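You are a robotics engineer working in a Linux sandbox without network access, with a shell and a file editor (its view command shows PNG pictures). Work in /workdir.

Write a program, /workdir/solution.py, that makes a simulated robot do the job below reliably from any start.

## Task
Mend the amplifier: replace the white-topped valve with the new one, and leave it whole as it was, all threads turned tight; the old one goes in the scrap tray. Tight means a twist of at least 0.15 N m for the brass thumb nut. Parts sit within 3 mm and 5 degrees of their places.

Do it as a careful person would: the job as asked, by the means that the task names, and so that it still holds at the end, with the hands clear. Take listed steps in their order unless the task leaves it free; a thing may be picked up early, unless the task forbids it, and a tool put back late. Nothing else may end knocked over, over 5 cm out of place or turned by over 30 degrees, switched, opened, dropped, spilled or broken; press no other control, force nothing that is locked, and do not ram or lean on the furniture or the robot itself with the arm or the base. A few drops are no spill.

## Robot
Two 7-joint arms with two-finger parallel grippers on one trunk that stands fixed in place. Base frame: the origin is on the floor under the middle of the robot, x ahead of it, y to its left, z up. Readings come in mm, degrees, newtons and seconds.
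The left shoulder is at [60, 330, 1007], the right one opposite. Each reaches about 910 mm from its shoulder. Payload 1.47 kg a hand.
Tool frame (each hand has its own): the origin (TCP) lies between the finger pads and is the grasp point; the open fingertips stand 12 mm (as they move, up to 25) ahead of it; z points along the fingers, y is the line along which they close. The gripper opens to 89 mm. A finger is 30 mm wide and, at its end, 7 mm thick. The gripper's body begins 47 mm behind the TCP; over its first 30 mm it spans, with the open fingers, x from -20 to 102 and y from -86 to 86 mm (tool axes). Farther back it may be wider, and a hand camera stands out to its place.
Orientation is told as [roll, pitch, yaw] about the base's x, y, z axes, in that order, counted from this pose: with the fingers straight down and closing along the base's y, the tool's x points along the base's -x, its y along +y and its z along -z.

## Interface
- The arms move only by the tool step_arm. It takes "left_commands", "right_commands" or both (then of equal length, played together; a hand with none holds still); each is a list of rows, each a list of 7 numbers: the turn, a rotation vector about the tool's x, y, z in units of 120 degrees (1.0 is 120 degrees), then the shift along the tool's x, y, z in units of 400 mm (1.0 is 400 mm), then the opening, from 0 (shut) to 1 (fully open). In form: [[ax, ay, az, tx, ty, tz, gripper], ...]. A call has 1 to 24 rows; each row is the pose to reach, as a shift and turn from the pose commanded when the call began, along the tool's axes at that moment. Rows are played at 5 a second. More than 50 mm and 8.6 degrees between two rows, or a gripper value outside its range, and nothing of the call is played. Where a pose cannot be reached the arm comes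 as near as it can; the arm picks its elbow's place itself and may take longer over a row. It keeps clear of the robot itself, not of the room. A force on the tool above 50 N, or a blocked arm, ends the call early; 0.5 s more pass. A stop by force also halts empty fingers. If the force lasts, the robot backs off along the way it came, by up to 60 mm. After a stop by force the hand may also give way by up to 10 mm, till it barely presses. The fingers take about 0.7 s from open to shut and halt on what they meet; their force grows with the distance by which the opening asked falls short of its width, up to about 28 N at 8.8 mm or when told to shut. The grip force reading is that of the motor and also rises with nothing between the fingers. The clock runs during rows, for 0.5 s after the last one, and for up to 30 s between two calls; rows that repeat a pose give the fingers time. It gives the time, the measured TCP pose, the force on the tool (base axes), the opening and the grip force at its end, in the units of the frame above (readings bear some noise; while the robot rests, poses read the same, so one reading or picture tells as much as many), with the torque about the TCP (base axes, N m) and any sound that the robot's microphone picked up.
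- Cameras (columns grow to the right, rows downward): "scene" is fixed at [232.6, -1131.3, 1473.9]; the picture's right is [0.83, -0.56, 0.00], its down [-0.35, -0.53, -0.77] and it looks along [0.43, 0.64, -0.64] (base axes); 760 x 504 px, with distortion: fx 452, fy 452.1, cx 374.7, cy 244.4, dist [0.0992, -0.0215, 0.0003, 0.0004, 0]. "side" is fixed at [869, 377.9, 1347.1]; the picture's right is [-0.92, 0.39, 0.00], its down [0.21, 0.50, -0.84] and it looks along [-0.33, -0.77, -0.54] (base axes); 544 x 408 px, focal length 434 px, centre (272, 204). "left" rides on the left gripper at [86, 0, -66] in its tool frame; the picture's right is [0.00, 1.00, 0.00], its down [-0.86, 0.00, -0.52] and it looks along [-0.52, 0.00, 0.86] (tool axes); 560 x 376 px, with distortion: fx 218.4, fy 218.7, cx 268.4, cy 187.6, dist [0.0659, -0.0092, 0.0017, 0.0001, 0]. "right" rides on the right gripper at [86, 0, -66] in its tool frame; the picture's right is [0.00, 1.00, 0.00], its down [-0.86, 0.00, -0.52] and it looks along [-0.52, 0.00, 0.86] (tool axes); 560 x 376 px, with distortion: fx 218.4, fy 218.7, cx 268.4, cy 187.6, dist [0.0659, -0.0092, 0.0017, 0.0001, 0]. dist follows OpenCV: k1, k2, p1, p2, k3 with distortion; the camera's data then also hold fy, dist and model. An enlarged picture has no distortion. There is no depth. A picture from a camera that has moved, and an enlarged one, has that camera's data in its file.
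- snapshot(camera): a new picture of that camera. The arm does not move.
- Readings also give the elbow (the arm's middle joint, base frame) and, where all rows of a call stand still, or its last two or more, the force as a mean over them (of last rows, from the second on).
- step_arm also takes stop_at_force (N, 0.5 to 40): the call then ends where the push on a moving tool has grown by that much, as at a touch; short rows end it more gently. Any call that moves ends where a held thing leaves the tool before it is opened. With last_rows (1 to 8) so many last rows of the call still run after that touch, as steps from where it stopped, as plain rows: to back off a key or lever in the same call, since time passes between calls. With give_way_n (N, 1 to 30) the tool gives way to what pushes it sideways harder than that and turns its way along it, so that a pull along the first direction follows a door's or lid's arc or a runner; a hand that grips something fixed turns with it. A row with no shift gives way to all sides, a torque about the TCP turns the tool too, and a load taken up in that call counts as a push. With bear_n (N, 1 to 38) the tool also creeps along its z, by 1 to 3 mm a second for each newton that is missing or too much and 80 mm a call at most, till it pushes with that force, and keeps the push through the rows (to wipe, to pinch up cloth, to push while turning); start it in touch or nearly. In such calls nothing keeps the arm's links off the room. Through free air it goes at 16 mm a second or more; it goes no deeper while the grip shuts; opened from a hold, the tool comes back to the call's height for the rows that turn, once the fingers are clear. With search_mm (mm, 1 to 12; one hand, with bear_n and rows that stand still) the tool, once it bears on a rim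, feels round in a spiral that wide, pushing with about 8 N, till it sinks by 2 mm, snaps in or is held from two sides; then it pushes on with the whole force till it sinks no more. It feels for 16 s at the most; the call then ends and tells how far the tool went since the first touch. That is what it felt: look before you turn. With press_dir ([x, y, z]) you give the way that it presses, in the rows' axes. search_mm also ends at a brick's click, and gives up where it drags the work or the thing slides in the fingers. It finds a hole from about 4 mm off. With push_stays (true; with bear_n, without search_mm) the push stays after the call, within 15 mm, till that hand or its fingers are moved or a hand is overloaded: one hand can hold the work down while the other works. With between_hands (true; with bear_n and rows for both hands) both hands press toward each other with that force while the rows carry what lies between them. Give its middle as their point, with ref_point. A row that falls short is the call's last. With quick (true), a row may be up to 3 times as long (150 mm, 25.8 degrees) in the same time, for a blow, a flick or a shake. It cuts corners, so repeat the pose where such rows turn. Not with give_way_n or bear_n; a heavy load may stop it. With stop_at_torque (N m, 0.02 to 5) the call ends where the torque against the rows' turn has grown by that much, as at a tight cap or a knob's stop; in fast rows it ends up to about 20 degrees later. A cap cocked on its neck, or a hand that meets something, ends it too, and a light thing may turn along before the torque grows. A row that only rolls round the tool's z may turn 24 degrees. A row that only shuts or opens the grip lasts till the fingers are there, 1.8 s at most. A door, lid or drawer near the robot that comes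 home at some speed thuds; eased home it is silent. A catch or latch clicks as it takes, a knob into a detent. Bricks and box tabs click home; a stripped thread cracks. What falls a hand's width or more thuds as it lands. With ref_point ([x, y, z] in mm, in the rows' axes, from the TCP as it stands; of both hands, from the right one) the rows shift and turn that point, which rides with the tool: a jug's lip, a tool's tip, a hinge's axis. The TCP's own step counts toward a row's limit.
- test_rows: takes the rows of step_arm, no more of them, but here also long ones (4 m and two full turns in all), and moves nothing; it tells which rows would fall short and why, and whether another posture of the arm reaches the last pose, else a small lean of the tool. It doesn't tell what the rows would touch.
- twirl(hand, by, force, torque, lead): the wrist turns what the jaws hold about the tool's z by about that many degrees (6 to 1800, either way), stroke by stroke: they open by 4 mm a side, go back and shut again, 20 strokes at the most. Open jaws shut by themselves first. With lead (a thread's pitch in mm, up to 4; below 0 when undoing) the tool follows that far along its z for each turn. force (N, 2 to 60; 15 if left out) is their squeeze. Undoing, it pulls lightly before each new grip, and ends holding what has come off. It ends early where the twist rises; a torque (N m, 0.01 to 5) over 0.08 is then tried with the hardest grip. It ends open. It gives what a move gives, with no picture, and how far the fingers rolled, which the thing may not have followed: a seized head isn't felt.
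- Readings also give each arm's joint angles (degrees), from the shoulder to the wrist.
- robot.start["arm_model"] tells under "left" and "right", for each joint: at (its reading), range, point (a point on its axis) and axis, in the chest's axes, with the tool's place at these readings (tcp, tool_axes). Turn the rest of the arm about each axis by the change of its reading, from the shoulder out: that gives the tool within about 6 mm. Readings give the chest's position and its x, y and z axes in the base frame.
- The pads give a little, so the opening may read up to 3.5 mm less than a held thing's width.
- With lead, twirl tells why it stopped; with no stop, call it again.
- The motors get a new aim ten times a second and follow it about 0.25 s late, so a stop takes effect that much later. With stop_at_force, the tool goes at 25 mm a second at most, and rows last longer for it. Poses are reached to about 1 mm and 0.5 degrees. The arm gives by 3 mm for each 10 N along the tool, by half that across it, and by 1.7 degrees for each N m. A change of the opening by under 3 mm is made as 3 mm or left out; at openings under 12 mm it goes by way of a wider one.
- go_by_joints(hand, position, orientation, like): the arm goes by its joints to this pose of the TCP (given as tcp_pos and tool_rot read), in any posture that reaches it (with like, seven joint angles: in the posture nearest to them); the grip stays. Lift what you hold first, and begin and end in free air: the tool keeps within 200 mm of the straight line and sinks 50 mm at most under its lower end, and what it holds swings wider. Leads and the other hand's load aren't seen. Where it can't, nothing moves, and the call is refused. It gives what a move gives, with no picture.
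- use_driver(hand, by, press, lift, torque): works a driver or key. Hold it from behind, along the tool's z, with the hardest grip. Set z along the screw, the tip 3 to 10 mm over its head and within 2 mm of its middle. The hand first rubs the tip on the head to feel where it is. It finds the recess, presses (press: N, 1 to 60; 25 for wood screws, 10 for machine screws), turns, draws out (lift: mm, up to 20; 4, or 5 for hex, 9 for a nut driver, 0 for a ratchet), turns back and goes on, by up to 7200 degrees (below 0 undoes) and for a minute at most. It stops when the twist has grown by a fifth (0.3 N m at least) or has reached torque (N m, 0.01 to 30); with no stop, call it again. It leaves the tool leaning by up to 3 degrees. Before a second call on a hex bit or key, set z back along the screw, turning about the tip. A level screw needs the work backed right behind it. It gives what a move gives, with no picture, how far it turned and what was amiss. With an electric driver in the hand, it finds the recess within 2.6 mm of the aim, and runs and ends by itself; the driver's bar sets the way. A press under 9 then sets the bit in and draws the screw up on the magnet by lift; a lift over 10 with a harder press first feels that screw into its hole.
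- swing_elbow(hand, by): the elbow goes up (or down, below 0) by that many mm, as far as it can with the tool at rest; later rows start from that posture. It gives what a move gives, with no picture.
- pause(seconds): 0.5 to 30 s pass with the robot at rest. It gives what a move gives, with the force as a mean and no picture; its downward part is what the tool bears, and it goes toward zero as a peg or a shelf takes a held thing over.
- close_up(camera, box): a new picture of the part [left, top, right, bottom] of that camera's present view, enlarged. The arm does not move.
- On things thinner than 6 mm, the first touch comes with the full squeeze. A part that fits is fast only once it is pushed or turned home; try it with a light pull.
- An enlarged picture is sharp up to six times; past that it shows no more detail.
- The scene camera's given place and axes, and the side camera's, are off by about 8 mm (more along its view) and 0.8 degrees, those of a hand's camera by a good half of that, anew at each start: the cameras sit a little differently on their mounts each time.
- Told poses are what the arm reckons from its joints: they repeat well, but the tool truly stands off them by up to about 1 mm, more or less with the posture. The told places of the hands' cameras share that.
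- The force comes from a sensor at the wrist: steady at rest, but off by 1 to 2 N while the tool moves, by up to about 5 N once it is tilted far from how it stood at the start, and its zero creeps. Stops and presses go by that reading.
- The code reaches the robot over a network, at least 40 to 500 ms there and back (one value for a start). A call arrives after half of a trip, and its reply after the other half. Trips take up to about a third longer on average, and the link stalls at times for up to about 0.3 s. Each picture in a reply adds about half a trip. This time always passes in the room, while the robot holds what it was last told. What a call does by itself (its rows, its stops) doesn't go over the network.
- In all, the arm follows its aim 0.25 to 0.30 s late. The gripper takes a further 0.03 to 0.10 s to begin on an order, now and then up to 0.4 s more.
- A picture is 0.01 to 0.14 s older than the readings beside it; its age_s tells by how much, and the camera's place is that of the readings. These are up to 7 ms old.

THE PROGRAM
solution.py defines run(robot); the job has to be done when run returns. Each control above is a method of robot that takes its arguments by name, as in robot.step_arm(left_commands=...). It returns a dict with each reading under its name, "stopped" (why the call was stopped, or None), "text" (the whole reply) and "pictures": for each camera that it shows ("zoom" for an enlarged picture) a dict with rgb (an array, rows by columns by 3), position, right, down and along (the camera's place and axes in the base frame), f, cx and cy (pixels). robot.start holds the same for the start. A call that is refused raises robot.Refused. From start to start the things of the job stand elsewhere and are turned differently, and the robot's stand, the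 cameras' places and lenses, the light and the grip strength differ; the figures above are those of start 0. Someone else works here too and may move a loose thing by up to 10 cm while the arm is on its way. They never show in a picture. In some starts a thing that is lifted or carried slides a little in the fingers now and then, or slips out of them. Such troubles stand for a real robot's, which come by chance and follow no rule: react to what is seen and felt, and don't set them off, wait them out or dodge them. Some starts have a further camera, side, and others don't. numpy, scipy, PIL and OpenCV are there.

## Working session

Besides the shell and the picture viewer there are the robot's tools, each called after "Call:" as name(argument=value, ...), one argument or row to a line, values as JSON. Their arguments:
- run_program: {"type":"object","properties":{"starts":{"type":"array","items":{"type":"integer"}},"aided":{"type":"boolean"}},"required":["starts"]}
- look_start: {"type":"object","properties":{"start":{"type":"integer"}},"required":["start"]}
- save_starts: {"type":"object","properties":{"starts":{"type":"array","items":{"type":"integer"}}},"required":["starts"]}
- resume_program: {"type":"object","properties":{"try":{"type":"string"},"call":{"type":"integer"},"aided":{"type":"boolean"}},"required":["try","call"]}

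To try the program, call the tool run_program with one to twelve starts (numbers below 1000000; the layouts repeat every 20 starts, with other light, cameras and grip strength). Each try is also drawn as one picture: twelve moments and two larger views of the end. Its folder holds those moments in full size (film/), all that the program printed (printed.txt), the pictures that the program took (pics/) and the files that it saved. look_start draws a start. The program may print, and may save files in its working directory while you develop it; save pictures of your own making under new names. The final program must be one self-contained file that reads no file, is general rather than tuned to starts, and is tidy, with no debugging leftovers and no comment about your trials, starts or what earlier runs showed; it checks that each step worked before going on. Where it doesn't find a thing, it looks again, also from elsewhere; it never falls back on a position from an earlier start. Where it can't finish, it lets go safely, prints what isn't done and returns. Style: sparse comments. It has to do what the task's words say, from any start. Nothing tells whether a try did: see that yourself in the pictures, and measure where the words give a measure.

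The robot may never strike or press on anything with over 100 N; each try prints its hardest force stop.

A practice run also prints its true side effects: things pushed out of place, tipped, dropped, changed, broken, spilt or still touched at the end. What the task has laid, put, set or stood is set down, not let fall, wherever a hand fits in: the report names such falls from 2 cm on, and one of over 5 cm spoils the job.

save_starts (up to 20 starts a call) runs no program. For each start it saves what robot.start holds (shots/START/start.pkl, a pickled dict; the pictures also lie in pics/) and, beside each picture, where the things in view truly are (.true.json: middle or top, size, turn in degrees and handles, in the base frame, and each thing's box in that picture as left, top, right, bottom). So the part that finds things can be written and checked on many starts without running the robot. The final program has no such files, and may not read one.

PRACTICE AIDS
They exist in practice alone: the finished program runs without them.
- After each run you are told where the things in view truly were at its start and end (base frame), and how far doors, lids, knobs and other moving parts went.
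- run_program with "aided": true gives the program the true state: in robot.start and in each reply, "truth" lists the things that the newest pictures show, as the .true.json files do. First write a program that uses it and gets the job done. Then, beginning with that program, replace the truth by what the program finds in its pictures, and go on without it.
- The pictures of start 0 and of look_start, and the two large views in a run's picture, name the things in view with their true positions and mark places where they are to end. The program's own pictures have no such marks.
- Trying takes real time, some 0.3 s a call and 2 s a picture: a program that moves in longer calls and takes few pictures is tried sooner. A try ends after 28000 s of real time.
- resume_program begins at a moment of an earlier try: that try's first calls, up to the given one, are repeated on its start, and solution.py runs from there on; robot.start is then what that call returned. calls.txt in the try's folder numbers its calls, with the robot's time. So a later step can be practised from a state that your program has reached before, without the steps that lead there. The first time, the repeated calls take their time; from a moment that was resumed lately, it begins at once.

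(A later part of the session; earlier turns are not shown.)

```bash
cd /workdir; cat src/40_things.py
```

```text
# ---------------------------------------------------------------- the things
# Patches are (kind, places, weight, slack), placed from a thing's middle and from the bench.

def grip(lean, height, depth, roll=0, aside=0):
    """A tool pose that closes across a thing's z axis at a height, the tips reaching depth past that place."""
    return (up(height) @ about(Y, -np.asarray(lean)) @ about(Z, np.add(roll, 180)) @ DOWN
            @ flat(aside, 0, np.add(depth, -24.6)))


class Thing:
    """Its pose is kept relative to a parent: another thing, a hand, or None for the room."""
    resting, balls, patches = np.eye(4), NOTHING, ()
    least_support, viewing, obliquity = .6, 170, 0

    def __init__(self, name):
        self.name, self.parent, self.offset = name, None, None
        self.sure = self.propped = False
        self.home = self.perch = None

    @property
    def pose(self):
        return self.offset if self.parent is None else self.parent.pose @ self.offset

    @property
    def in_hand(self):
        return isinstance(self.parent, Hand)

    @property
    def stored(self):
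        rest = up(BENCH) @ self.resting
        return self.parent is None and abs(pos(self.pose - rest)[2]) < 2 and abs(slant(self.pose) - slant(rest)) < 4

    def put(self, pose, parent=None):
        self.parent, self.offset = parent, pose if parent is None else inv(parent.pose) @ pose

    def mount(self, parent, home):
        self.parent, self.offset, self.home, self.sure = parent, home, home.copy(), True

    def lose(self, spot):
        self.put(spot @ self.resting)
        self.sure = self.propped = False

    def box(self, x, y, half_x, half_y, radius, top):
        x, y, top = apply(self.pose, [[x, y, top]])[0]
        return x, y, yaw_of(self.pose), half_x, half_y, radius, top

    def prisms(self):
        return [(x, y, 0, 0, 0, r, z + r) for x, y, z, r in placed(self.pose, self.balls)]

    def extent(self, margin):
        points = apply(self.pose, self.outline(500 * Z)[:, :3])
        return (points[:, None] + ring(margin, 0, circle(45))).reshape(-1, 3)

    def spread(self, pose, reach):
        return reach, reach, 0, 0, 0, min(reach, 12)

    def variants(self):
        """The ways in which it may lie at about its place."""
        return [self.pose]

    def fit(self, view, reach):
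        poses = self.variants() if reach > 10 else [self.pose]
        return best(locate(view, self.outline, pose, self.spread(pose, reach)) for pose in poses)

    def seated(self, perch):
        """Poses and spreads in which it may sit in a perch."""
        return [(perch, self.spread(perch, 4))]

    def toppled(self, perch):
        """Poses and spreads in which it may have fallen about a perch."""
        return []

    def shuns(self, other):
        """Whether it cannot lie where the other stands."""
        return not (isinstance(self, Holder) or isinstance(other, Holder)) or isinstance(other, (Amplifier, Tray))

    def places(self):
        """Its pose, and those that are the same by symmetry."""
        return self.pose[None]

    def layings(self, spots, costs):
        """Poses in which it is let go to rest on these spots, and their costs."""
        return spots @ self.resting, costs

    def settled(self, laying):
        return laying


class Amplifier(Thing):
    """Its x points to the front panel, its y along the row of valves."""
    turns = circle(4)
    least_support, viewing = .42, 290
    balls = np.array([[-49, y, 80, 38] for y in (-115, -75, 80, 112)], float)
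    patches = [("brass", lattice([40], [-82, 82], [160]), 1.5, 8),
               ("blue", lattice([-50], [-18, 24], [82]), 1, 8),
               ("dark", lattice([40], [-60, -36, -12, 12], [145]), .5, 0),
               ("dark", lattice([-48], [-115, -80, 80, 110], [95]), .7, 0),
               ("red", lattice([85], [-120, -60, 0, 50], [30]), .7, 5),
               ("red", lattice([-48, 40], [-110, 0, 110], [30]), -.5, 0),
               ("wood", lattice([-48, 40], [-110, 0, 110], [30]), -1, 0)]

    def outline(self, eye):
        return np.vstack([arc(-49.8, y, 102.4, 12.2, 1) for y in (-18, 24)]
                         + [arc(40, y, 96.5, r, light) for y in (-127.8, 127.8) for r, light in ((4.55, -1), (10.2, 1))]
                         + [frame(-70.45, -28.5, -133.9, -50.3, 115.1, 0, 14), frame(-65.1, -28.4, 60.1, 131.7, 105.5, 0, 14)])

    def spread(self, pose, reach):
        return reach, reach, 0, 0, 0, reach / 2

    def fit(self, view, reach):
        """One picture tells less than the four that placed it, so only a clear move counts."""
        pose, support = super().fit(view, reach)
        return self.pose if gap(pose, self.pose) < 3 and swing(pose, self.pose) < 1.5 else pose, support

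    def prisms(self):
        return [self.box(*box) for box in (
            (0, 0, 86, 151, 0, 53), (95, 88, 10, 34, 0, 43), (-49, -95, 38, 44, 0, 118), (-45, 94, 33, 38, 0, 112),
            (-50, 3, 0, 21, 15, 105), (40, -128, 0, 0, 11, 98), (40, 128, 0, 0, 11, 98),
            (40, -82, 0, 0, 5.5, 161), (40, 82, 0, 0, 5.5, 161))]


class Socket(Thing):
    """Its origin is the middle of the valve that it takes."""
    least_support = .4

    def outline(self, eye):
        return np.vstack([rim(eye, -36, 17, 0, 1), arc(0, 0, -36, 4.45, -1, np.arange(45, 320, 20))]
                         + [arc(*ring(8.73, -36, angle), 1.28, -1, circle(60)) for angle in circle(45) + 22.5])

    def spread(self, pose, reach):
        return 4, 4, 0, 0, 0, 0

    def prisms(self):
        return [self.box(0, 0, 0, 0, 17, -36)]


class Leaflet(Thing):
    turns = circle(4)
    patches = [("paper", np.vstack([lattice([90 - .7 * z], ys, [z]) for z in (10, 120, 250)]), weight, slack)
               for ys, weight, slack in (([-200, -100, 0, 100, 200], 1, 5), ([-235, 235], -.7, 0))]
    patches += [("paper", lattice([120], [-180, -90, 0, 90, 180], [0]), -.5, 0)]

    def prisms(self):
        return [self.box(-5 - .35 * z, 0, 105 - .35 * z, 220, 15, z + 45) for z in range(0, 265, 45)]


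class Tray(Thing):
    turns, viewing, least_support = np.arange(0, 180, 6.), 220, .5
    patches = [("red", lattice([-45, 0, 45], [-58, -20, 20, 58], [20]), 1, 0),
               ("red", lattice([-68, 68], [-50, 0, 50], [20]), -.3, 0),
               ("red", lattice([-35, 35], [-83, 83], [20]), -.2, 0)]

    def outline(self, eye):
        rows = np.vstack([frame(-55, 55, -70, 70, 30, 0, 8), frame(-52, 52, -67, 67, 30, 0, 8)])
        return rows[(abs(rows[:, 0]) < 45) | (abs(rows[:, 1]) < 60)]

    def prisms(self):
        return ([self.box(x, 0, 0, 68, 3, 31) for x in (-53.5, 53.5)]
                + [self.box(0, y, 53, 0, 3, 31) for y in (-68.5, 68.5)] + [self.box(0, 0, 55, 70, 0, 4)])

    def beds(self):
        """Where a valve can lie in it, and what each place costs."""
        x, y, yaw = grid([-14, 0, 14], [-8, 0, 8], circle(15))
        beds = flat(x, y, 4, yaw)
        slack = ([36, 51] - abs(apply(beds, [[-35, 0, 0], [35, 0, 0]])[..., :2])).min((1, 2))
        return beds[slack > 7], 6 * np.exp(-slack[slack > 7] / 8)


class Holder(Thing):
    turns = np.arange(0, 90, 10.)
    patches = [("wood", np.vstack([ring(25, 12, circle(90)), ring(38, 12, circle(90) + 45)]), 1, 0),
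               ("wood", ring(62, 12, circle(30)), -1.5, 0),
               ("bench", ring(62, 12, circle(30)), .5, 0)]

    def outline(self, eye):
        return np.vstack([arc(0, 0, 24, 11.4, -1), arc(0, 0, 24, 24.07), frame(-35, 35, -35, 35, 7.4)])

    def prisms(self):
        return [self.box(0, 0, 35, 35, 0, 8), self.box(0, 0, 0, 0, 24.5, 24)]


class Nut(Thing):
    """Its origin is the middle of its underside."""
    width, gape = 23.4, 34
    viewing, obliquity, height = 160, 30, 0
    turns, headings = np.zeros(1), circle(45)
    balls = np.array([[0, 0, 6.5, 12.5]])
    patches = [("bench", ring(5, 8, circle(90)), -1, 0),
               ("brass", ring(5, 8, circle(90)), 1.5, 0),
               ("brass", ring(24, 8, circle(45)), -1.5, 0),
               ("bench", ring(30, 6, circle(45)), .8, 0)]

    @staticmethod
    def on_side(pose):
        return 45 < slant(pose) < 135

    def outline(self, eye):
        rise = unit(eye)[2]
        rows = [rim(eye, 13, 11.5), rim(eye, 3.4, 11.5)]
        if rise > .15:
            rows += [arc(0, 0, 13, 3.3, -1), rim(eye, 13, 11.5, 180)]
        if rise < .15:
            rows += [rim(eye, 0, 7)]
        if rise < -.15:
            rows += [arc(0, 0, 0, 3.3, -1), rim(eye, 0, 7, 180)]
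        if rise < -.6:
            rows += [rim(eye, 3.4, 11.5, 180)]
        if abs(rise) < .6:
            rows += [flanks(eye, 11.5, 3.4, 13, 0, 1)]
        return np.vstack(rows)

    def spread(self, pose, reach):
        return (0, reach, reach, 20, 0, 0) if self.on_side(pose) else (reach, reach, 0, 0, 0, 0)

    def variants(self):
        middle = shift(apply(self.pose, [[0, 0, 6.5]])[0] - 5 * self.on_side(self.pose) * Z)
        return [middle @ T @ up(-6.5) for T in (np.eye(4), DOWN, *flat(0, 0, 5, circle(36)) @ about(Y, 90))]

    def shuns(self, other):
        return isinstance(other, (Nut, Leaflet))

    def places(self):
        return self.pose @ about(Z, [0] if self.in_hand or self.on_side(self.pose) else circle(15))

    def grips(self, pose, aside=(0, 9, -9)):
        """Upright it is taken from above; otherwise by a corner of the pads, leaning so that it can be turned over."""
        if slant(pose) < 45:
            lean, aside = grid([0, 4, 8, 12, 20], aside)
            a = np.radians(lean)
            return grip(lean, 8, (6.1 - (15 + abs(aside)) * np.sin(a)) / np.cos(a), 0, aside), lean / 4 + abs(aside) / 2
        leans, height, inset = ([45, 55, 65], 8.2, 7) if self.on_side(pose) else ([120, 127, 135], 5.5, 4.3)
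        lean, roll, side = grid(leans, [0, 180], [-1, 1])
        return grip(lean, height, inset, roll, side * (15 - inset)), 0 * lean

    def layings(self, spots, costs):
        tilt, height, extra = np.array([[0, 0, 0], [20, 11, 4], [35, 9, 4.5], [35, 13, 5], [52, 12, 7], [52, 19, 9],
                                        [90, 22, 14]]).T
        return (spots[:, None] @ up(height) @ about(Y, tilt)).reshape(-1, 4, 4), np.add.outer(costs, extra).ravel()

    def settled(self, laying):
        return flat(*pos(laying)[:2], BENCH)


class Bar(Thing):
    """Its origin is the middle of its top, its y runs along it."""
    width, gape = 39, 58
    resting, viewing = up(12), 190
    turns, headings = np.arange(0, 180, 5.), circle(15)
    balls = np.array([[x, y, -6, 11] for x in (-11, 11) for y in np.linspace(-89, 89, 9)])
    patches = [("bench", lattice([-11, 11], [-88, -60, -12, 12, 60, 88], [12]), -1, 0),
               ("dark", lattice([-11, 11], [-88, -60, -12, 12, 60, 88], [12]), .5, 0),
               ("bench", np.vstack([lattice([-38, 38], [-70, 0, 70], [6]), lattice([0], [-115, 115], [6])]), 1, 0)]

    def outline(self, eye):
        return np.vstack([frame(-19.5, 19.5, -98, 98, 0)] + [arc(0, y, 0, 9) for y in (-36, 36)]
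                         + [arc(0, y, 0, 3.5, 0, circle(30)) for y in (-82, 82)])

    def spread(self, pose, reach):
        return (reach, reach, 4, 3, 6, 5) if self.propped else super().spread(pose, reach)

    def seated(self, perch):
        return [(perch, (3, 3, 0, 0, 0, 2))]

    def toppled(self, perch):
        return [(perch @ flat(x, 0, 8, yaw), (15, 25, 10, 10, 30, 8)) for x, yaw in zip(*grid([-15, 15], span(30, 15)))]

    def prisms(self):
        return super().prisms() if self.propped else [self.box(0, 0, 19.5, 98, 0, 0)]

    def grips(self, pose):
        spin, lean, roll = grid([90, -90], [0, 10, 20], [0, 180])
        return about(Z, spin) @ grip(lean, 0, 10.5 - .22 * lean, roll), lean / 4


class Valve(Thing):
    """Its z runs from the pins to the dome; once it is keyed, its x points through the red stripe."""
    width, gape = 29.5, 43
    keyed, snapped, tolerance = False, False, 3.8
    resting = up(15.3) @ about(Y, 91.3)
    turns, headings = circle(15), circle(30)
    balls = np.array([[0, 0, z, r] for z, r in ((-39, 11), (-26, 18), (-8, 15), (6, 15), (20, 15), (34.6, 15))])
    patches = [("bench", lattice([-26, -13, 0, 13, 26, 39], [-6, 6], [16]), -1, 0),
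               ("dark", lattice([-26, 39], [-6, 6], [16]), 1, 3),
               ("red", lattice([-26], [-6, 6], [20]), .4, 0),
               ("bench", np.vstack([lattice([-30, 0, 30], [-38, 38], [16]), lattice([-70, 70], [0], [16])]), 1, 0)]

    def lose(self, spot):
        super().lose(spot)
        self.keyed = self.snapped = False

    def outline(self, eye):
        rows = np.vstack([flanks(eye, 15.95, -35, -16, 0, 1.5), flanks(eye, 14.46, -12, 33, 0, 3),
                          rim(eye, -35.75, 15.95), rim(eye, -15.8, 15.95)])
        rows = rows[~hidden(rows[:, :3], eye, self.balls[2:] - [0, 0, 0, .8])]
        return np.vstack([rows, rim(eye, 24.3, 14.46), dome(eye, 34.6, 14.5)])

    def extent(self, margin):
        return (apply(self.pose, [[0, 0, -34], [0, 0, 34]])[:, None] + (12 + margin) * np.r_[np.eye(3), -np.eye(3)]).reshape(-1, 3)

    def spread(self, pose, reach):
        if self.propped:
            return 5, reach, reach, 1.5 * reach, 5, 0
        return (reach, reach, 0, 1, 1, 0) if slant(pose) < 45 else (0, reach, reach, 1.5 * reach, 0, 0)

    def variants(self):
        return [self.pose, shift(pos(self.pose)) @ about(Z, 180) @ shift(-pos(self.pose)) @ self.pose]

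    def seated(self, perch):
        return [(perch, (4, 4, 12, 5, 5, 0))] if slant(perch) < 45 else [(perch, (0, 35, 25, 35, 0, 0))]

    def toppled(self, perch):
        heading, tilt = grid(circle(40), [25, 50, 75])
        poses = perch @ flat(0, 0, -38, heading) @ about(Y, tilt) @ up(42)
        return [(pose, (12, 16, 16, 18, 13, 0)) for pose in poses] if slant(perch) < 45 else []

    def places(self):
        free = not self.keyed and (self.propped or self.in_hand or slant(self.pose) < 45)
        return self.pose @ about(Z, circle(15) if free else [0])

    def grips(self, pose):
        if self.keyed:
            spin, lean = grid(circle(6), [0, 8, 16, 24, 32, 42])
            return about(Z, spin) @ grip(lean, 24, 16 - lean / 6), lean / 6 + (abs(spin) > 56)
        if slant(pose) < 45:
            lean, height = grid([0, 10, 20, 30, -10, -20, -30], [24, 32])
            return grip(lean, height, 16 - abs(lean) / 6), abs(lean) / 15 + (height - 24) / 2
        lean, height, roll, below = grid([35, 45, 55, 65, 78, 90, 110, 130], [-27, 4, 16, 26], [0, 180], [12, 7])
        a = np.radians(lean)
        return (grip(lean, height, (below - 15 * abs(np.cos(a))) / np.sin(a), roll),
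                abs(height - 4) / 20 + 20 / lean + (12 - below))

    def layings(self, spots, costs):
        tilts = np.array([91.3, 78, 70, 62])
        poses = spots[:, None] @ shift([-35.75, 0, 0]) @ about(Y, tilts) @ shift([-15.95, 0, 35.75])
        return poses.reshape(-1, 4, 4), np.add.outer(costs, (91.3 - tilts) / 12).ravel()

    def settled(self, laying):
        return laying @ shift([15.95, 0, -35.75]) @ about(Y, -slant(laying)) @ shift([35.75, 0, 0]) @ self.resting

    def stripe(self, view):
        """The angle from its x at which the red stripe shows, or None."""
        angles = azimuth(apply(inv(self.pose), [pos(view.pose)])[0]) + np.arange(-76, 76, .5)
        points = apply(self.pose, ring(15.95, np.arange(-32, -18.)[:, None], angles))
        rgb = np.log(sample(view.smooth(1), view.pixels(points)) + 8)
        red = np.median((rgb[..., 0] - rgb[..., 1]) * view.sees(points), 0)
        band = np.flatnonzero(red > (red.max() + np.median(red)) / 2)
        if red.max() - np.median(red) > .4 and 20 < len(band) <= np.ptp(band) + 1 < 46 and 0 < band[0] < len(red) - 46:
            return wrap(angles[band].mean())
        return None
```

```bash
cd /workdir; cat src/10_geometry.py src/20_arm.py; cat dev/sb.sh dev/restore.py dev/rec.py dev/main.py dev/x_slip.py
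```

```text
"""Replace the white-topped valve of a valve amplifier. Lengths are in mm, angles in degrees."""
import collections
import copy
import functools
import itertools

import cv2
import numpy as np
from scipy.spatial.transform import Rotation

X, Y, Z = np.eye(3)
BENCH = 740.0
JAWS = 88.8
NOTHING = np.zeros((0, 4))


class Setback(Exception):
    """A step did not work."""


# ---------------------------------------------------------------- poses (4 x 4, often stacked)

def unit(v):
    return v / np.maximum(np.linalg.norm(v, axis=-1, keepdims=True), 1e-9)


def shift(v):
    v = np.asarray(v, float)
    T = np.tile(np.eye(4), v.shape[:-1] + (1, 1))
    T[..., :3, 3] = v
    return T


def turn(rotvec):
    v = np.asarray(rotvec, float)
    T = np.tile(np.eye(4), v.shape[:-1] + (1, 1))
    T[..., :3, :3] = Rotation.from_rotvec(v.reshape(-1, 3), degrees=True).as_matrix().reshape(v.shape + (3,))
    return T


def about(axis, angle):
    return turn(np.multiply.outer(np.asarray(angle, float), axis))


def up(height):
    return shift(np.multiply.outer(np.asarray(height, float), Z))


def flat(x, y, z, yaw=0.0):
    return shift(np.stack(np.broadcast_arrays(x, y, z), -1)) @ about(Z, yaw)


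def inv(T):
    return np.linalg.inv(T)


def pos(T):
    return T[..., :3, 3]


def apply(T, points):
    return np.asarray(points, float) @ np.swapaxes(T[..., :3, :3], -1, -2) + pos(T)[..., None, :]


def rotvec(T):
    return Rotation.from_matrix(T[:3, :3]).as_rotvec(degrees=True)


def azimuth(v):
    return np.degrees(np.arctan2(v[..., 1], v[..., 0]))


def yaw_of(T):
    return azimuth(T[..., :3, 0])


def slant(T):
    return np.degrees(np.arccos(np.clip(T[..., 2, 2], -1, 1)))


def wrap(angle):
    return (angle + 180) % 360 - 180


def gap(A, B):
    return np.linalg.norm(pos(A) - pos(B), axis=-1)


def swing(A, B):
    return np.degrees(np.arccos(np.clip((np.sum(A[..., :3, :3] * B[..., :3, :3], (-1, -2)) - 1) / 2, -1, 1)))


def between(A, B, shares):
    shares = np.asarray(shares, float)[:, None]
    return shift(shares * (pos(B) - pos(A))) @ A @ turn(shares * rotvec(inv(A) @ B))


def back(T, distance):
    """A tool pose drawn back along the fingers."""
    return T @ up(-np.asarray(distance, float))


def ring(radius, height, angles):
    a = np.radians(angles)
    return np.stack(np.broadcast_arrays(radius * np.cos(a), radius * np.sin(a), height), -1)


def grid(*axes):
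    return [a.ravel() for a in np.meshgrid(*axes, indexing="ij")]


def lattice(xs, ys, zs):
    return np.stack(grid(xs, ys, zs), -1).astype(float)


def circle(step):
    return np.arange(-180., 180, step)


DOWN = about(Y, 180)


# ---------------------------------------------------------------- the arms

def tip_reach(opening):
    return np.sqrt(55 ** 2 - (opening / 2 - 9) ** 2) - 29.8


def hand_balls(opening):
    """Balls (x, y, z, radius) that cover fingers, gripper and camera, in the tool frame."""
    tip = tip_reach(opening)
    balls = [(0, 0, -125, 60), (0, 0, -180, 58), (86, 0, -74, 27), (62, 0, -115, 25)]
    for side in (-1, 1):
        balls += [(0, side * 24, -84, 32), (0, side * (opening / 4 + 31), tip / 2 - 76, 19)]
        for back, out, r in ((3.5, 3.5, 3.5), (13, 4.5, 4.5), (23, 6, 6), (33, 8, 8), (45, 14, 11), (59, 23, 13)):
            balls += [(x * (17 - r), side * (opening / 2 + out), tip - back, r) for x in (-1, 0, 1)]
    return np.array(balls)


def placed(T, balls):
    centres = apply(T, balls[:, :3])
    return np.concatenate([centres, np.broadcast_to(balls[:, 3:], centres.shape[:-1] + (1,))], -1)


def beside(x, y, prism):
    """Level distance from a prism: (x, y, yaw, half length, half width, corner radius, top)."""
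    px, py, yaw, hx, hy, r, _ = prism
    c, s, dx, dy = np.cos(np.radians(yaw)), np.sin(np.radians(yaw)), x - px, y - py
    return np.hypot(np.maximum(abs(c * dx + s * dy) - hx, 0), np.maximum(abs(c * dy - s * dx) - hy, 0)) - r


def clearance(balls, prisms):
    x, y, z, radius = np.moveaxis(balls, -1, 0)
    least = np.full(x.shape, 1000.0)
    for prism in prisms:
        least = np.minimum(least, np.hypot(np.maximum(beside(x, y, prism), 0), np.maximum(z - prism[6], 0)))
    return (least - radius).min(-1)


def ground(x, y, prisms):
    return np.max([np.full(np.shape(x), BENCH)] + [(beside(x, y, prism) <= 0) * prism[6] for prism in prisms], 0)


def headroom(balls):
    return (balls[..., 2] - balls[..., 3]).min(-1) - BENCH


class Chain:
    """Kinematics of one arm; solved with the elbow in the arm's upright plane."""

    def __init__(self, model, chest):
        self.limits = np.array(model["range"], float)
        self.points = np.array(model["point"]) + chest
        self.axes = unit(np.array(model["axis"]))
        self.tool = shift(np.array(model["tcp"]) + chest)
        self.tool[:3, :3] = Rotation.from_matrix(np.array(model["tool_axes"]).T).as_matrix()
        links = self.links(-np.array(model["at"]))
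        self.points = np.array([apply(T, [p])[0] for T, p in zip(links, self.points)])
        self.axes = np.round([T[:3, :3] @ a for T, a in zip(links, self.axes)])
        self.tool = links[-1] @ self.tool
        self.shoulder = self.points[0]

    def links(self, q):
        T, out = np.eye(4), []
        for i in range(7):
            T = T @ shift(self.points[i]) @ about(self.axes[i], q[..., i]) @ shift(-self.points[i])
            out.append(T)
        return out

    def place(self, q):
        """The tool's pose, and balls that cover forearm and wrist."""
        links = self.links(q)
        elbow, wrist, knuckle = (apply(links[i], self.points[i:i + 1]) for i in (3, 5, 6))
        centres = np.concatenate([elbow + k * (wrist - elbow) for k in (0, .3, .6, 1)] + [knuckle], -2)
        radii = np.broadcast_to(np.array([[85], [70], [75], [80], [62.]]), centres.shape[:-1] + (1,))
        return links[-1] @ self.tool, np.concatenate([centres, radii], -1)

    def solve(self, T):
        """Joint angles for stacked poses, and a cost of each posture (infinite if out of reach)."""
        upper, fore = self.points[3] - self.shoulder, self.points[5] - self.points[3]
        offset = pos(self.tool) - self.points[5]
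        a, b = np.linalg.norm(upper), np.linalg.norm(fore)
        z, p = T[..., :3, 2], pos(T) - self.shoulder
        hinge = unit(np.cross(z, np.cross(np.cross(Z, p - offset[2] * z), z)))
        for _ in range(14):
            wrist = p - offset[2] * z - offset[0] * np.cross(hinge, z)
            out, far = unit(wrist * [1, 1, 0]), np.linalg.norm(wrist, axis=-1)
            bend = np.arccos(np.clip((far ** 2 - a * a - b * b) / (2 * a * b), -1, 1))
            lift = np.arccos(wrist[..., 2] / far) - np.arctan2(b * np.sin(bend), a + b * np.cos(bend))
            pitch = (lift + bend - np.arctan2(fore[0], fore[2]))[..., None]
            forearm, normal = out * np.sin(pitch) + Z * np.cos(pitch), np.cross(Z, out)
            step = np.cross(z, forearm)
            miss = np.sum(hinge * forearm, -1)
            step = unit(step * np.sign(np.sum(step * hinge, -1, keepdims=True)))
            used, hinge = hinge, unit(hinge + .6 * step * np.minimum(1, 30 * abs(miss))[..., None])

        def angle(u, v, axis):
            return np.arctan2(np.sum(np.cross(u, v) * axis, -1), np.sum(u * v, -1))

        q2 = lift - np.arctan2(upper[0], upper[2])
        q = np.degrees(np.stack([np.arctan2(out[..., 1], out[..., 0]), q2, 0 * q2, pitch[..., 0] - q2,
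                                 angle(normal, used, forearm), angle(forearm, z, used),
                                 angle(used, -T[..., :3, 1], z)], -1)) * self.axes.sum(-1)
        room = np.minimum(q - self.limits[:, 0], self.limits[:, 1] - q).min(-1)
        fine = (far < a + b - 5) & (far > 230) & (abs(miss) < .01) & (room > 22) & (q[..., 1] > -65)
        cost = (np.maximum(far - (a + b - 45), 0) / 25) ** 2 + (q[..., 6] / 150) ** 4 + (q[..., 4] / 90) ** 2
        return q, np.where(fine, cost + np.exp(-(q[..., 5] / 15) ** 2), np.inf)

#!/bin/bash
# sb.sh run [before]: lines before each setback
for d in /workdir/runs/$1; do echo "=== $d"; grep -v "regrip\|twist<unscrew" $d/trace.txt | grep -B${2:-3} "SETBACK\|Traceback" | sed -E 's/ T \[[^]]*\]//' | cut -c1-${3:-210}; done
"""rebuild a Repair from a run's last state dump before call n (no robot)"""
import sys; sys.path.insert(0,'/workdir/dev')
from logs import *; import lib as L; from lib import *
np.set_printoptions(precision=1, suppress=True, linewidth=170)
def restore(run,n=99999,tag=None):
    R=load(run); 
    class Robot:
        class Refused(Exception): pass
        start=R[0][3]
    w=Repair(Robot); names={t.name:t for t in w.things}|{h.name:h for h in w.hands}
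    for m,name,k,o,st,tg in R:
        if m>n: break
        if name=='state':
            for t,d in o['things'].items():
                names[t].__dict__.update(d); names[t].parent=names.get(d['parent'])
            for h,d in o['hands'].items(): names[h].__dict__.update(d)
            if tg==tag: break
        if 'left_tcp_pos' in o:
            for h in w.hands: h.read(o); h.aim=h.pose
        if name=='snapshot':
            c=k['camera']; w.views.append(View(o['pictures'][c],names.get(c)))
    return w


import pickle, sys, traceback
np.set_printoptions(precision=2, suppress=True, linewidth=170)


class Rec:
    """dev only: logs calls"""
    def __init__(s, robot):
        s.r, s.start, s.Refused = robot, robot.start, robot.Refused
        s.f = open('log.pkl', 'wb'); s.t = open('trace.txt', 'w'); s.n = 0; s.truth = robot.start.get('truth'); s.tag = ''
        s.dump('start', {}, robot.start)
    def dump(s, name, k, o):
        o = dict(o)
        o['pictures'] = {c: dict(p, rgb=cv2.imencode('.png', p['rgb'])[1]) for c, p in o.get('pictures', {}).items()}
        who = sys._getframe(2); st = []
        while who and len(st) < 8:
            st.append(who.f_code.co_name); who = who.f_back
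        pickle.dump((s.n, name, k, o, st, s.tag), s.f); s.f.flush()
        h = k.get('hand') or k.get('camera') or ('left' if 'left_commands' in k else 'right')
        if h + '_tcp_pos' in o:
            g = lambda x: str(o[h + '_' + x]).replace(', ', ' ')
            ex = [l for l in o.get('text', '').split('\n') if l and not l.startswith(('left_', 'right_', 'chest', 'clock', 'truth', 'right joints', 'left joints', 'stops so far'))]
            print(s.n, '%.0f' % o['clock'], name[:5], h[0], '<'.join(x for x in st if x not in ('play', 'line', 'f', 'run', '<module>', 'guarded', 'attempt', '_run_code', '_run_module_as_main', 'detour', 'by_joints'))[:44], g('tcp_pos'), g('tool_rot'), 'F', g('contact_force'), 'T', g('wrist_torque'), 'o', g('opening'),
                  {a[-6:]: b for a, b in k.items() if a not in ('press_dir', 'left_commands', 'right_commands', 'hand', 'position', 'orientation', 'like', 'camera', 'box')} or '', ' | '.join(ex).replace('the force on the tool changed by as much as was asked', 'force').split('; the commanded')[0][:160] if name not in ('snapshot', 'close_up') else '', file=s.t, flush=True)
    def note(s, *a): print('#', *a, file=s.t, flush=True)
    def __getattr__(s, name):
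        def f(**k):
            s.n += 1
            try: o = getattr(s.r, name)(**k)
            except s.Refused as e:
                s.note('REFUSED', name, str(e)[:300]); raise
            if o.get('truth'): s.truth = o['truth']
            s.dump(name, k, o); return o
        return f

NAMES = {'amplifier': 'valve power amplifier', 'scrap tray': 'scrap tray', 'valve holder': 'valve holder', 'bar': 'retaining bar', 'first nut': 'brass thumb nut', 'second nut': 'brass thumb nut', 'old valve': 'white-topped valve', 'new valve': 'valve'}
MID = {'amplifier': 81, 'scrap tray': 15, 'valve holder': 12, 'bar': -6, 'first nut': 6.5, 'second nut': 6.5}


def err(R, t):
    c = [x for x in (R.truth or []) if x['name'] == NAMES.get(t.name)]
    if not c or t.offset is None: return ''
    p = apply(t.pose, [[0, 0, MID.get(t.name, 0)]])[0]
    x = min(c, key=lambda x: np.linalg.norm(p - x['centre']))
    return 'err %s yaw %.1f/%s tilt %.1f/%s' % (np.round(p - x['centre'], 1), wrap(yaw_of(t.pose) + 90), x['yaw'], slant(t.pose), x['tilt'])


def run(robot):
    import time, copy
    R = Rec(robot)
    def hook(cls, name, after):
        f0 = getattr(cls, name)
        def f(*a, **k):
            t0 = time.process_time(); r = f0(*a, **k); after(r, time.process_time() - t0, *a); return r
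        setattr(cls, name, f)
    def onfit(r, dt, t, v, reach):
        o, p = t.offset, t.parent; t0 = t.pose; t.put(r[0], p)
        R.note('fit', t.name, 'reach', reach, 'sup %.2f' % r[1], 'moved', np.round(pos(r[0]) - pos(t0), 1), err(R, t), '%.1fs' % dt); t.offset = o
        R.dump('fit', {}, dict(thing=t.name, prior=t0, pose=r[0], sup=r[1], reach=reach, camera=v.hand.camera if v.hand else None))
    hook(Thing, 'fit', onfit)
    hook(Workshop, 'calibrate', lambda r, dt, w, h: (R.note('cal', h.name, pos(inv(CAMERA) @ h.camera), rotvec(inv(CAMERA) @ h.camera), err(R, w.amp), '%.1fs' % dt), R.dump('cal', {}, dict(hand=h.name, camera=h.camera, amp=w.amp.pose))))
    hook(Workshop, 'route', lambda r, dt, w, t, *a: R.note('route', t.name, '%.1f' % r.cost, r.hand and (r.hand.name, 'lean %.0f' % slant(r.grip @ DOWN), np.round(pos(r.grip)), 'goal', np.round(pos(r.goal)), 'tilt %.0f' % slant(r.goal)), '%.1fs' % dt))
    hook(Workshop, 'carry', lambda r, dt, w, h, *a: R.note('held', h.held.name, err(R, h.held)))
    hook(Workshop, 'let_go', lambda r, dt, w, h, *a: R.note('let go', *[(t.name, err(R, t)) for t in w.things if t.offset is not None and gap(t.pose, a[0]) < 1]))
    hook(Repair, 'wrench', lambda r, dt, w, n: R.note('wrench', r.hand.name, 'lean %.0f' % slant(r.grip @ DOWN), r.low, r.high, '%.1fs' % dt))
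    hook(Valve, 'stripe', lambda r, dt, t, v: R.note('stripe', r, r is not None and wrap(yaw_of(t.pose) + r + 90), err(R, t)))
    Setback.__init__ = lambda e, m: R.note('SETBACK', m)
    hook(Workshop, 'perched', lambda r, dt, w, t, g, *a: R.note('perched', t.name, len(g), r, err(R, t), '%.1fs' % dt))
    repair = Repair(R)
    if 'RESUME' in globals(): RESUME(repair, R)
    steps = repair.steps()[globals().get('FIRST', 0):globals().get('LAST', 99)]
    def save():
        st = dict(things={t.name: {k: (v.name if k == 'parent' and v is not None else v) for k, v in t.__dict__.items() if k != 'perch'} for t in repair.things},
                  hands={h.name: dict(camera=h.camera, calibrated=h.calibrated, offsets=h.offsets, jaws=h.jaws) for h in repair.hands})
        R.dump('state', {}, st)
    for number, (name, step) in enumerate(steps):
        R.note('=====', name); R.tag = name; save()
        def guarded():
            try: step()
            finally: pass
        try:
            if not repair.attempt(guarded, globals().get('TRIES', 7)):
                print('Not done from:', name); return
        except Exception:
            R.note(traceback.format_exc()); print('CRASH', name, traceback.format_exc()[-300:]); return
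    print('done, calls', R.n)

def RESUME(repair, R):
    """practice only: lets things fall so that the recovery gets exercised"""
    rng = np.random.default_rng(int(abs(R.start['left_joint angles'][0] * 100) + R.start['pictures']['scene']['rgb'].sum() % 1000))
    seen, plan = set(), {}
    lift0, play0, joints0 = Workshop.lift, Hand.play, Hand.by_joints
    def drop(hand):
        thing = hand.held; plan.clear(); T = thing.pose
        play0(hand, [hand.aim] * 4, thing.gape + 10); play0(hand, [hand.aim] * 4, 0)
        if hand.opening > 3: play0(hand, [hand.aim] * 3, thing.gape + 10); hand.opening = 0
        hand.stopped = 'the held thing left the tool'
        o = R.snapshot(camera='scene')
        c = [t for t in R.truth if t['name'] == NAMES[thing.name]]
        msg = ['DROP', thing.name, np.round(apply(inv(repair.amp.pose), [pos(T)])[0]).tolist(), '->', *[(np.round(apply(inv(repair.amp.pose), [t['centre']])[0]).tolist(), t['tilt']) for t in c]]
        R.note(*msg); print(*msg)
    def due(hand):
        if hand.held and 'k' in plan:
            plan['k'] -= 1
            if plan['k'] < 0: drop(hand); return True
    def lift(w, hand, thing, *a):
        key = thing.name, R.tag, thing.parent and thing.parent.name
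        plan.clear()
        if key not in seen and key[:2] + (None,) not in seen and rng.random() < ODDS[type(thing).__name__]: plan['k'] = rng.choice(WHEN)
        seen.add(key); lift0(w, hand, thing, *a)
    def play(hand, *a, **k):
        r = play0(hand, *a, **k)
        return False if 'stop_at_force' not in k and 'bear_n' not in k and due(hand) or k.get('stop_at_force') == 22 and due(hand) else r
    def by_joints(hand, *a):
        joints0(hand, *a); due(hand)
    Workshop.lift, Hand.play, Hand.by_joints = lift, play, by_joints
    for name in ('touch', 'let_go'):
        def wrap_(f): return lambda *a, **k: (plan.clear(), f(*a, **k))[1]
        setattr(Workshop, name, wrap_(getattr(Workshop, name)))
ODDS = dict(Nut=.7, Bar=.4, Valve=.35); WHEN = [0, 0, 1, 1, 2, 3]; TRIES = 6
```

```bash
cd /workdir; cat src/30_view.py src/32_edges.py; cat dev/logs.py dev/ed.py
```

```text
# ---------------------------------------------------------------- pictures

CAMERA = shift([86.2, 0, -65.8]) @ about(Y, -31.15) @ about(Z, 90)


def ramp(value, low, high):
    return np.clip((value - low) / (high - low), 0, 1)


def sample(image, uv):
    flat_uv = uv.reshape(-1, 2).astype(np.float32)
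    padded = np.resize(flat_uv, (-(-len(flat_uv) // 1024), 1024, 2))
    values = cv2.remap(image, padded, None, cv2.INTER_LINEAR, borderMode=cv2.BORDER_REPLICATE)
    return values.reshape(-1, *image.shape[2:])[:len(flat_uv)].reshape(uv.shape[:-1] + image.shape[2:])


def hidden(points, eye, balls):
    """Which points lie behind one of the balls."""
    rays, centres = points - eye, balls[:, :3] - eye
    along = unit(rays) @ centres.T
    return ((np.sum(centres ** 2, -1) - along ** 2 < balls[:, 3] ** 2) & (along > 0)
            & (along < np.linalg.norm(rays, axis=-1, keepdims=True))).any(-1)


class View:
    """A picture with its camera; a hand's camera is corrected by what is known of its mount."""

    def __init__(self, picture, hand=None):
        self.rgb = picture["rgb"]
        self.size = np.array(self.rgb.shape[1::-1])
        self.focal = np.array([picture["f"], picture.get("fy", picture["f"])])
        self.centre = np.array([picture["cx"], picture["cy"]])
        self.dist = picture.get("dist", np.zeros(5))
        self.told = shift(picture["position"])
        self.told[:3, :3] = Rotation.from_matrix(
            np.array([picture["right"], picture["down"], picture["along"]]).T).as_matrix()
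        self.hand, self.blurred, self.blockers = hand, {}, NOTHING
        self.clear = np.zeros(self.rgb.shape[:2], np.uint8)
        self.clear[2:-2, 2:-2] = 1
        if hand:
            hand.offsets.append(pos(hand.pose) - pos(self.told @ inv(CAMERA)))
            self.bias = np.mean(hand.offsets, 0)
            self.blockers = placed(self.tool, hand.load)
            self.hide_fingers(self.tool, hand.opening, 1 if hand.calibrated else 4)

    @property
    def tool(self):
        return shift(self.bias) @ self.told @ inv(CAMERA)

    @property
    def pose(self):
        return self.tool @ self.hand.camera if self.hand else self.told

    def pixels(self, points):
        T = self.pose
        p = (points - pos(T)) @ T[:3, :3]
        x, y = np.moveaxis(p[..., :2] / np.maximum(p[..., 2:], 1e-3), -1, 0)
        k1, k2, p1, p2, k3 = self.dist
        r = np.minimum(x * x + y * y, 3)
        bent = [x * k + 2 * p1 * x * y + p2 * (r + 2 * x * x), y * k + p1 * (r + 2 * y * y) + 2 * p2 * x * y]
        return np.clip(self.centre + self.focal * np.stack(bent, -1), -9999, 9999)

    def hide_fingers(self, tool, opening, spare=1):
        tip = tip_reach(opening)
        parts = [[(x, y, z) for x in (-40, 25) for y in (-70, 70) for z in (-47, -60)]]
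        for side in (-1, 1):
            parts.append([(x * (16 + spare), side * (opening / 2 + out), tip - depth) for x in (-1, 1) for depth, out in
                          ((-spare, -spare), (-spare, 6 + spare), (45, -spare), (45, 14 + spare))])
            parts.append([(x * 15, side * y, z) for x in (-1, 1) for y, z in
                          ((opening / 2 + 2, tip - 45), (opening / 2 + 28, tip - 48), (15, -60), (65, -60))])
        for part in parts:
            uv = self.pixels(apply(tool, part))
            cv2.fillConvexPoly(self.clear, cv2.convexHull(uv.astype(np.int32)), 0)

    def sees(self, points):
        return (sample(self.clear, self.pixels(points)) > 0) & ~hidden(points, pos(self.pose), self.blockers)

    def smooth(self, width):
        return cv2.GaussianBlur(self.rgb.astype(np.float32), (0, 0), width)

    def lifted(self, width):
        """The smoothed picture with its shadows lifted, to find edges in."""
        width = round(width, 1)
        if width not in self.blurred:
            self.blurred = {width: 18 * np.sqrt(self.smooth(width) + 4)}
        return self.blurred[width]

    def colours(self):
        """Maps of how much each pixel is of a kind, judged against the grey-blue of the bench."""
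        small = self.smooth(3)[::6, ::6].reshape(-1, 3) + 4
        small = small[small.mean(1) >= np.percentile(small.mean(1), 45)]
        blueness = small[:, 2] / small[:, 0]
        bench = np.median(small[blueness >= np.percentile(blueness, 80)], 0)
        log = np.log((self.smooth(.8) + 10) / (bench + 6))
        red, yellow, light = log[..., 0] - log[..., 1], log[..., 1] - log[..., 2], log.mean(-1)
        return {
            "red": ramp(red, .2, .45) * ramp(red - yellow, 0, .2),
            "brass": ramp(yellow, .35, .65) * ramp(yellow - red, 0, .2),
            "wood": ramp(yellow, .12, .22) * ramp(yellow, .8, .6) * ramp(red, .45, .3) * ramp(light, -.45, -.15),
            "blue": ramp(yellow, -.1, -.3),
            "dark": ramp(light, -.35, -.75),
            "paper": ramp(light, .1, .3) * ramp(abs(yellow), .22, .15),
            "bench": ramp(abs(red + yellow), .17, .09) * ramp(light, -.55, -.3) * ramp(light, .4, .25),
        }


def overhead(views, kind, x, y, z, grow=0):
    """The share of the views in which each place of a level grid is of this kind."""
    points = np.stack(np.broadcast_arrays(x, y, z), -1)
    total, count = 0, .01
    for view in views:
        seen = view.sees(points)
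        values = sample(view.colours[kind], view.pixels(points)) * seen
        total = total + cv2.dilate(values, np.ones((2 * grow + 1,) * 2)) * seen
        count = count + seen
    return (total / np.maximum(count, min(len(views), 1.5))).astype(np.float32)


def around(point, radius):
    return point[0] - radius, point[0] + radius, point[1] - radius, point[1] + radius


def seek(views, patches, yaws, area=(50, 1150, -1100, 900), step=5, avoid=(), props=()):
    """The level pose, on the bench or on props, at which the patches fit best, and the score of that."""
    x, y = np.meshgrid(np.arange(area[0], area[1], step), np.arange(area[2], area[3], step), indexing="ij")
    z, scores, layers = ground(x, y, props), np.zeros((len(yaws),) + x.shape, np.float32), {}
    pad = int(max(np.linalg.norm(places[:, :2], axis=1).max() for _, places, _, _ in patches) / step) + 2
    for kind, places, weight, slack in patches:
        for place, cells in zip(places, np.swapaxes(apply(about(Z, yaws), places), 0, 1)):
            key = kind, place[2], slack
            if key not in layers:
                layers[key] = np.pad(overhead(views, kind, x, y, z + place[2], int(slack / step + .5)), pad)
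            for score, (i, j) in zip(scores, np.round(cells[:, :2] / step).astype(int) + pad):
                score += weight / len(places) * layers[key][i:i + x.shape[0], j:j + x.shape[1]]
    scores[:, ground(x, y, avoid) > BENCH] = -9
    k, i, j = np.unravel_index(scores.argmax(), scores.shape)
    return flat(x[i, j], y[i, j], z[i, j], yaws[k]), scores.max() / sum(max(p[2], 0) for p in patches)


# ---------------------------------------------------------------- fitting outlines to pictures
# An outline has a row per point: place (3), direction (3), and +1 or -1 if its inside is lighter or darker.

def arc(x, y, z, radius, light=0, angles=np.arange(0, 360, 15)):
    return np.c_[ring(radius, z, angles) + [x, y, 0], ring(1, 0, np.add(angles, 90)), np.full(len(angles), light)]


def stroke(a, b, light=0, spacing=5):
    a, b = np.array(a, float), np.array(b, float)
    count = int(np.linalg.norm(b - a) / spacing) + 2
    points = np.linspace(a, b, count + 2)[1:-1]
    return np.c_[points, np.tile(unit(b - a), (count, 1)), np.full(count, light)]


def flanks(eye, radius, z0, z1, light=0, spacing=2):
    """The two edges of an upright cylinder, seen from eye."""
    half = np.degrees(np.arccos(min(radius / max(np.hypot(*eye[:2]), 1e-6), 1)))
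    low, high = (ring(radius, z, azimuth(eye) + np.array([half, -half])) for z in (z0, z1))
    return np.vstack([stroke(low[0], high[0], light, spacing), stroke(high[1], low[1], light, spacing)])


def rim(eye, z, radius, side=0, light=0):
    """The near (side 0) or far (side 180) half of a cylinder's rim."""
    return arc(0, 0, z, radius, light, azimuth(eye) + side + np.arange(-72, 73, 8.))


def dome(eye, z, radius):
    ray = eye - z * Z
    across = unit(np.cross(ray, X + .01 * Y))
    axes = np.array([across, np.cross(unit(ray), across), unit(ray)])
    sine = radius / np.linalg.norm(ray)
    rows = arc(0, 0, radius * sine, radius * np.sqrt(1 - sine ** 2), 0, np.arange(0, 360, 8.))
    rows = np.c_[rows[:, :3] @ axes + z * Z, rows[:, 3:6] @ axes, rows[:, 6]]
    return rows[rows[:, 2] > z - 3]


def frame(x0, x1, y0, y1, z, light=0, spacing=5):
    corners = [(x0, y0, z), (x1, y0, z), (x1, y1, z), (x0, y1, z)]
    return np.vstack([stroke(a, b, light, spacing) for a, b in zip(corners, corners[1:] + corners[:1])])


class Trace:
    """An outline as one picture should show it."""

    def __init__(self, view, outline, T):
        rows = outline(apply(inv(T), [pos(view.pose)])[0])
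        seen = view.sees(apply(T, rows[:, :3]))
        rows, self.count = rows[seen], max(seen.sum(), .4 * len(seen))
        self.view, self.points, self.light = view, rows[:, :3], rows[:, 6]
        along = unit(view.pixels(apply(T, rows[:, :3] + .1 * rows[:, 3:6])) - self.pixels(T))
        self.normal = along[:, ::-1] * [1, -1]
        self.scale = view.focal[0] / ((apply(T, self.points) - pos(view.pose)) @ view.pose[:3, 2])

    def pixels(self, T):
        return self.view.pixels(apply(T, self.points))

    def strength(self, uv, image, width):
        slope = sample(image, uv + width * self.normal) - sample(image, uv - width * self.normal)
        return np.where(self.light, np.maximum(self.light * slope.mean(-1), 0), np.sqrt((slope ** 2).mean(-1)))

    def score(self, T, blur):
        """How well stacked poses lie on edges that are about blur mm wide."""
        width = max(blur * np.median(self.scale) / 2, .8)
        return np.tanh(self.strength(self.pixels(T), self.view.lifted(width), width) / 14).sum(-1) / self.count

    def match(self, T, reach):
        """Finds the edge across each point, within reach mm."""
        uv, steps = self.pixels(T), np.linspace(-1, 1, 33)[:, None]
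        width = max(.15 * np.median(self.scale), .9)
        offsets = steps * np.maximum(reach * self.scale, 2)
        s = self.strength(uv + offsets[..., None] * self.normal, self.view.lifted(width), width)
        peak = (s[1:-1] >= s[:-2]) & (s[1:-1] > s[2:])
        k, i = (np.sqrt(s[1:-1]) * peak * (1 - .6 * steps[1:-1] ** 2)).argmax(0) + 1, np.arange(len(uv))
        a, b, c = s[k - 1, i], s[k, i], s[k + 1, i]
        found = offsets[k, i] + (offsets[1] - offsets[0]) * (c - a) / np.maximum(4 * b - 2 * a - 2 * c, 1e-6)
        self.weight = peak[k - 1, i] * np.clip((b - 3) / 8, 0, 1)
        self.found = uv + np.where(self.weight > 0, found, 0)[:, None] * self.normal

    def misses(self, T):
        return np.sum((self.pixels(T) - self.found) * self.normal, -1) / self.scale

    def support(self, T, tolerance=.6):
        return np.sum(self.weight * (abs(self.misses(T)) < tolerance)) / self.count


def solve_pose(traces, place, p, spread, noise):
    """Robust fit of the numbers that place() turns into a pose; spread is how far each is likely to be off 0."""
    def misses(p):
        T = place(p)
        return np.concatenate([t.misses(T) for t in traces])

    trust = np.concatenate([t.weight for t in traces])
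    for _ in range(4):
        r = misses(p)
        J = np.array([misses(p + d) - r for d in np.eye(len(p)) * .01]).T * 100
        step = np.zeros(len(p))
        for _ in range(5):
            w = trust / (1 + ((r + J @ step) / noise) ** 2) ** 2 / (4 * noise) ** 2
            step = -np.linalg.solve(J.T * w @ J + np.diag(spread ** -2.), J.T * w @ r + p / spread ** 2)
        p = p + step
    return p


def scan(views, outline, T, shifts, turns, blur):
    """The best few of these shifts and turns of T, given in its own axes, each with its score."""
    found = []
    for base in T @ turns:
        poses = shift(shifts @ T[:3, :3].T) @ base
        traces = [trace for trace in (Trace(view, outline, base) for view in views) if len(trace.points) > 8]
        if traces:
            scores = sum(trace.score(poses, blur) for trace in traces) / len(views)
            found.append((poses[scores.argmax()], scores.max()))
    return sorted(found, key=lambda fit: -fit[1])[:3]


def best(fits, default=None):
    return max(fits, key=lambda fit: fit[1], default=(default, 0))


def span(reach, step):
    return step * np.arange(-int(reach / step), int(reach / step) + 1)


def refine(view, outline, T, spread, reaches=(2, 1.2, .8)):
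    """Fits T by those shifts and turns whose spread is not 0; gives it with the share of edges met."""
    spread = np.array(spread, float)
    free = np.eye(6)[spread > 0]

    def place(p):
        return T @ shift((p @ free)[:3]) @ turn((p @ free)[3:])

    p = np.zeros(len(free))
    for reach in reaches:
        trace = Trace(view, outline, place(p))
        if len(trace.points) <= 8:
            return T, 0
        trace.match(place(p), reach)
        p = solve_pose([trace], place, p, free @ spread, reach / 2.5)
    return place(p), trace.support(place(p))


def locate(view, outline, T, spread):
    """Searches for an outline within the spread (three shifts, three turns) of T, in its own axes."""
    size = np.linalg.norm(outline(500 * Z)[:, :3], axis=1).max()
    for step in max(max(spread[:3]) / 8, .8) * 1.2 ** np.arange(12):
        spans = [span(*pair) for pair in zip(spread, [step] * 3 + [np.degrees(1.5 * step / size)] * 3)]
        if np.prod([len(values) for values in spans]) < 12000:
            break
    guesses = scan([view], outline, T, lattice(*spans[:3]), turn(lattice(*spans[3:])), step)
    return best((refine(view, outline, guess, spread, (max(2 * step, 2), 2, 1.2, .8)) for guess, _ in guesses), T)

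import pickle,glob,cv2,numpy as np
def load(run,pics=True):
    d=sorted(glob.glob(f'/workdir/runs/{run}'))[0]; out=[]
    with open(d+'/log.pkl','rb') as f:
        while True:
            try: r=pickle.load(f)
            except Exception: break
            if pics:
                for p in r[3]['pictures'].values(): p['rgb']=cv2.imdecode(p['rgb'],1)
            out.append(r)
    return out
class Fake:
    def __init__(s,L): s.camera=L.CAMERA; s.pose=None; s.opening=88.8; s.offsets=[]; s.calibrated=False; s.load=L.NOTHING
def views(run,L):
    """list of (n,view,cam,kind,stack,tag,truth)"""
    H={h:Fake(L) for h in('left','right')}; out=[]; truth=None
    for n,name,k,o,st,tag in load(run):
        for h in H:
            if h+'_tcp_pos' in o:
                T=L.shift(o[h+'_tcp_pos']); T[:3,:3]=L.Rotation.from_euler('xyz',o[h+'_tool_rot'],degrees=True).as_matrix()@L.DOWN[:3,:3]; H[h].pose=T; H[h].opening=o[h+'_opening']; H[h].name=h
        truth=o.get('truth') or truth
        for c,p in o['pictures'].items():
            cam=k.get('camera',c); v=L.View(p,H.get(cam)); v.n,v.cam,v.kind,v.stack,v.tag,v.truth=n,cam,c,st,tag,truth
            out.append(v)
    return out
def true(v,name): return [t for t in v.truth if t['name']==name]
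def sheet(ims,cols,name='a'):
    h=max(i.shape[0] for i in ims); w=max(i.shape[1] for i in ims); out=np.zeros((h*-(-len(ims)//cols),w*cols,3),np.uint8)
    for i,im in enumerate(ims):
        if im.ndim==2: im=np.dstack([im]*3)
        out[i//cols*h:i//cols*h+im.shape[0],i%cols*w:i%cols*w+im.shape[1]]=np.clip(im,0,255)
    cv2.imwrite(f'/workdir/dev/{name}.png',out[...,::-1])
def draw(v,L,outline,T,k=2,crop=None):
    t=L.Trace(v,outline,T); t.match(T,.8); im=cv2.resize(v.rgb,None,fx=k,fy=k,interpolation=cv2.INTER_CUBIC); uv=(t.pixels(T)+.5)*k-.5
    for p,w,m in zip(uv,t.weight,t.misses(T)): cv2.circle(im,tuple(np.round(p*8).astype(int)),9,(0,255,0) if w>.3 and abs(m)<.6 else (255,0,255),-1,cv2.LINE_AA,3)
    if crop:
        c=np.clip((uv.min(0)+uv.max(0))/2,np.array(crop)/2,np.array(im.shape[1::-1])-np.array(crop)/2).astype(int); im=im[max(c[1]-crop[1]//2,0):c[1]+crop[1]//2,max(c[0]-crop[0]//2,0):c[0]+crop[0]//2]
    return im

def start_views(s,L):
    import json
    d=pickle.load(open(f'/workdir/shots/{s}/start.pkl','rb')); out=[]; T={}
    for f in glob.glob(f'/workdir/shots/{s}/pics/*.true.json'):
        for t in json.load(open(f))['things']: T[(t['name'],tuple(t.get('centre',t.get('top'))))]=t
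    for c,p in d['pictures'].items():
        h=None
        if c in('left','right'):
            h=Fake(L); h.pose=L.shift(d[c+'_tcp_pos']); h.pose[:3,:3]=L.Rotation.from_euler('xyz',d[c+'_tool_rot'],degrees=True).as_matrix()@L.DOWN[:3,:3]
        v=L.View(p,h); v.cam=c; v.truth=list(T.values()); out.append(v)
    return out

def full(run,L):
    """views with calibrated cameras frozen, fits and states attached"""
    H={h:Fake(L) for h in('left','right')}; out=[]; truth=None; amp=None; fits=[]
    for n,name,k,o,st,tag in load(run):
        if name=='cal': H[o['hand']].camera=o['camera']; H[o['hand']].calibrated=True; amp=o['amp']
        if name=='fit' and out: out[-1].fits.append(o)
        if name=='state': state=o
        for h in H:
            if h+'_tcp_pos' in o:
                T=L.shift(o[h+'_tcp_pos']); T[:3,:3]=L.Rotation.from_euler('xyz',o[h+'_tool_rot'],degrees=True).as_matrix()@L.DOWN[:3,:3]; H[h].pose=T; H[h].opening=o[h+'_opening']; H[h].name=h
        truth=o.get('truth') or truth
        for c,p in o['pictures'].items():
            cam=k.get('camera',c); v=L.View(p,H.get(cam)); v.n,v.cam,v.kind,v.stack,v.tag,v.truth,v.amp,v.fits=n,cam,c,st,tag,truth,amp,[]
            v.tcp=H[cam].pose if cam in H else None
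            out.append(v)
    return out
import glob
def sub(key,a,b,n=1):
    f=glob.glob(f'/workdir/src/{key}*')[0] if '/' not in key else key
    s=open(f).read(); assert a in s,(f,a); open(f,'w').write(s.replace(a,b,n))
def cut(key,a,b,new):
    f=glob.glob(f'/workdir/src/{key}*')[0] if '/' not in key else key
    s=open(f).read(); i=s.index(a); j=s.index(b,i+1) if b else len(s); open(f,'w').write(s[:i]+new+s[j:])
```

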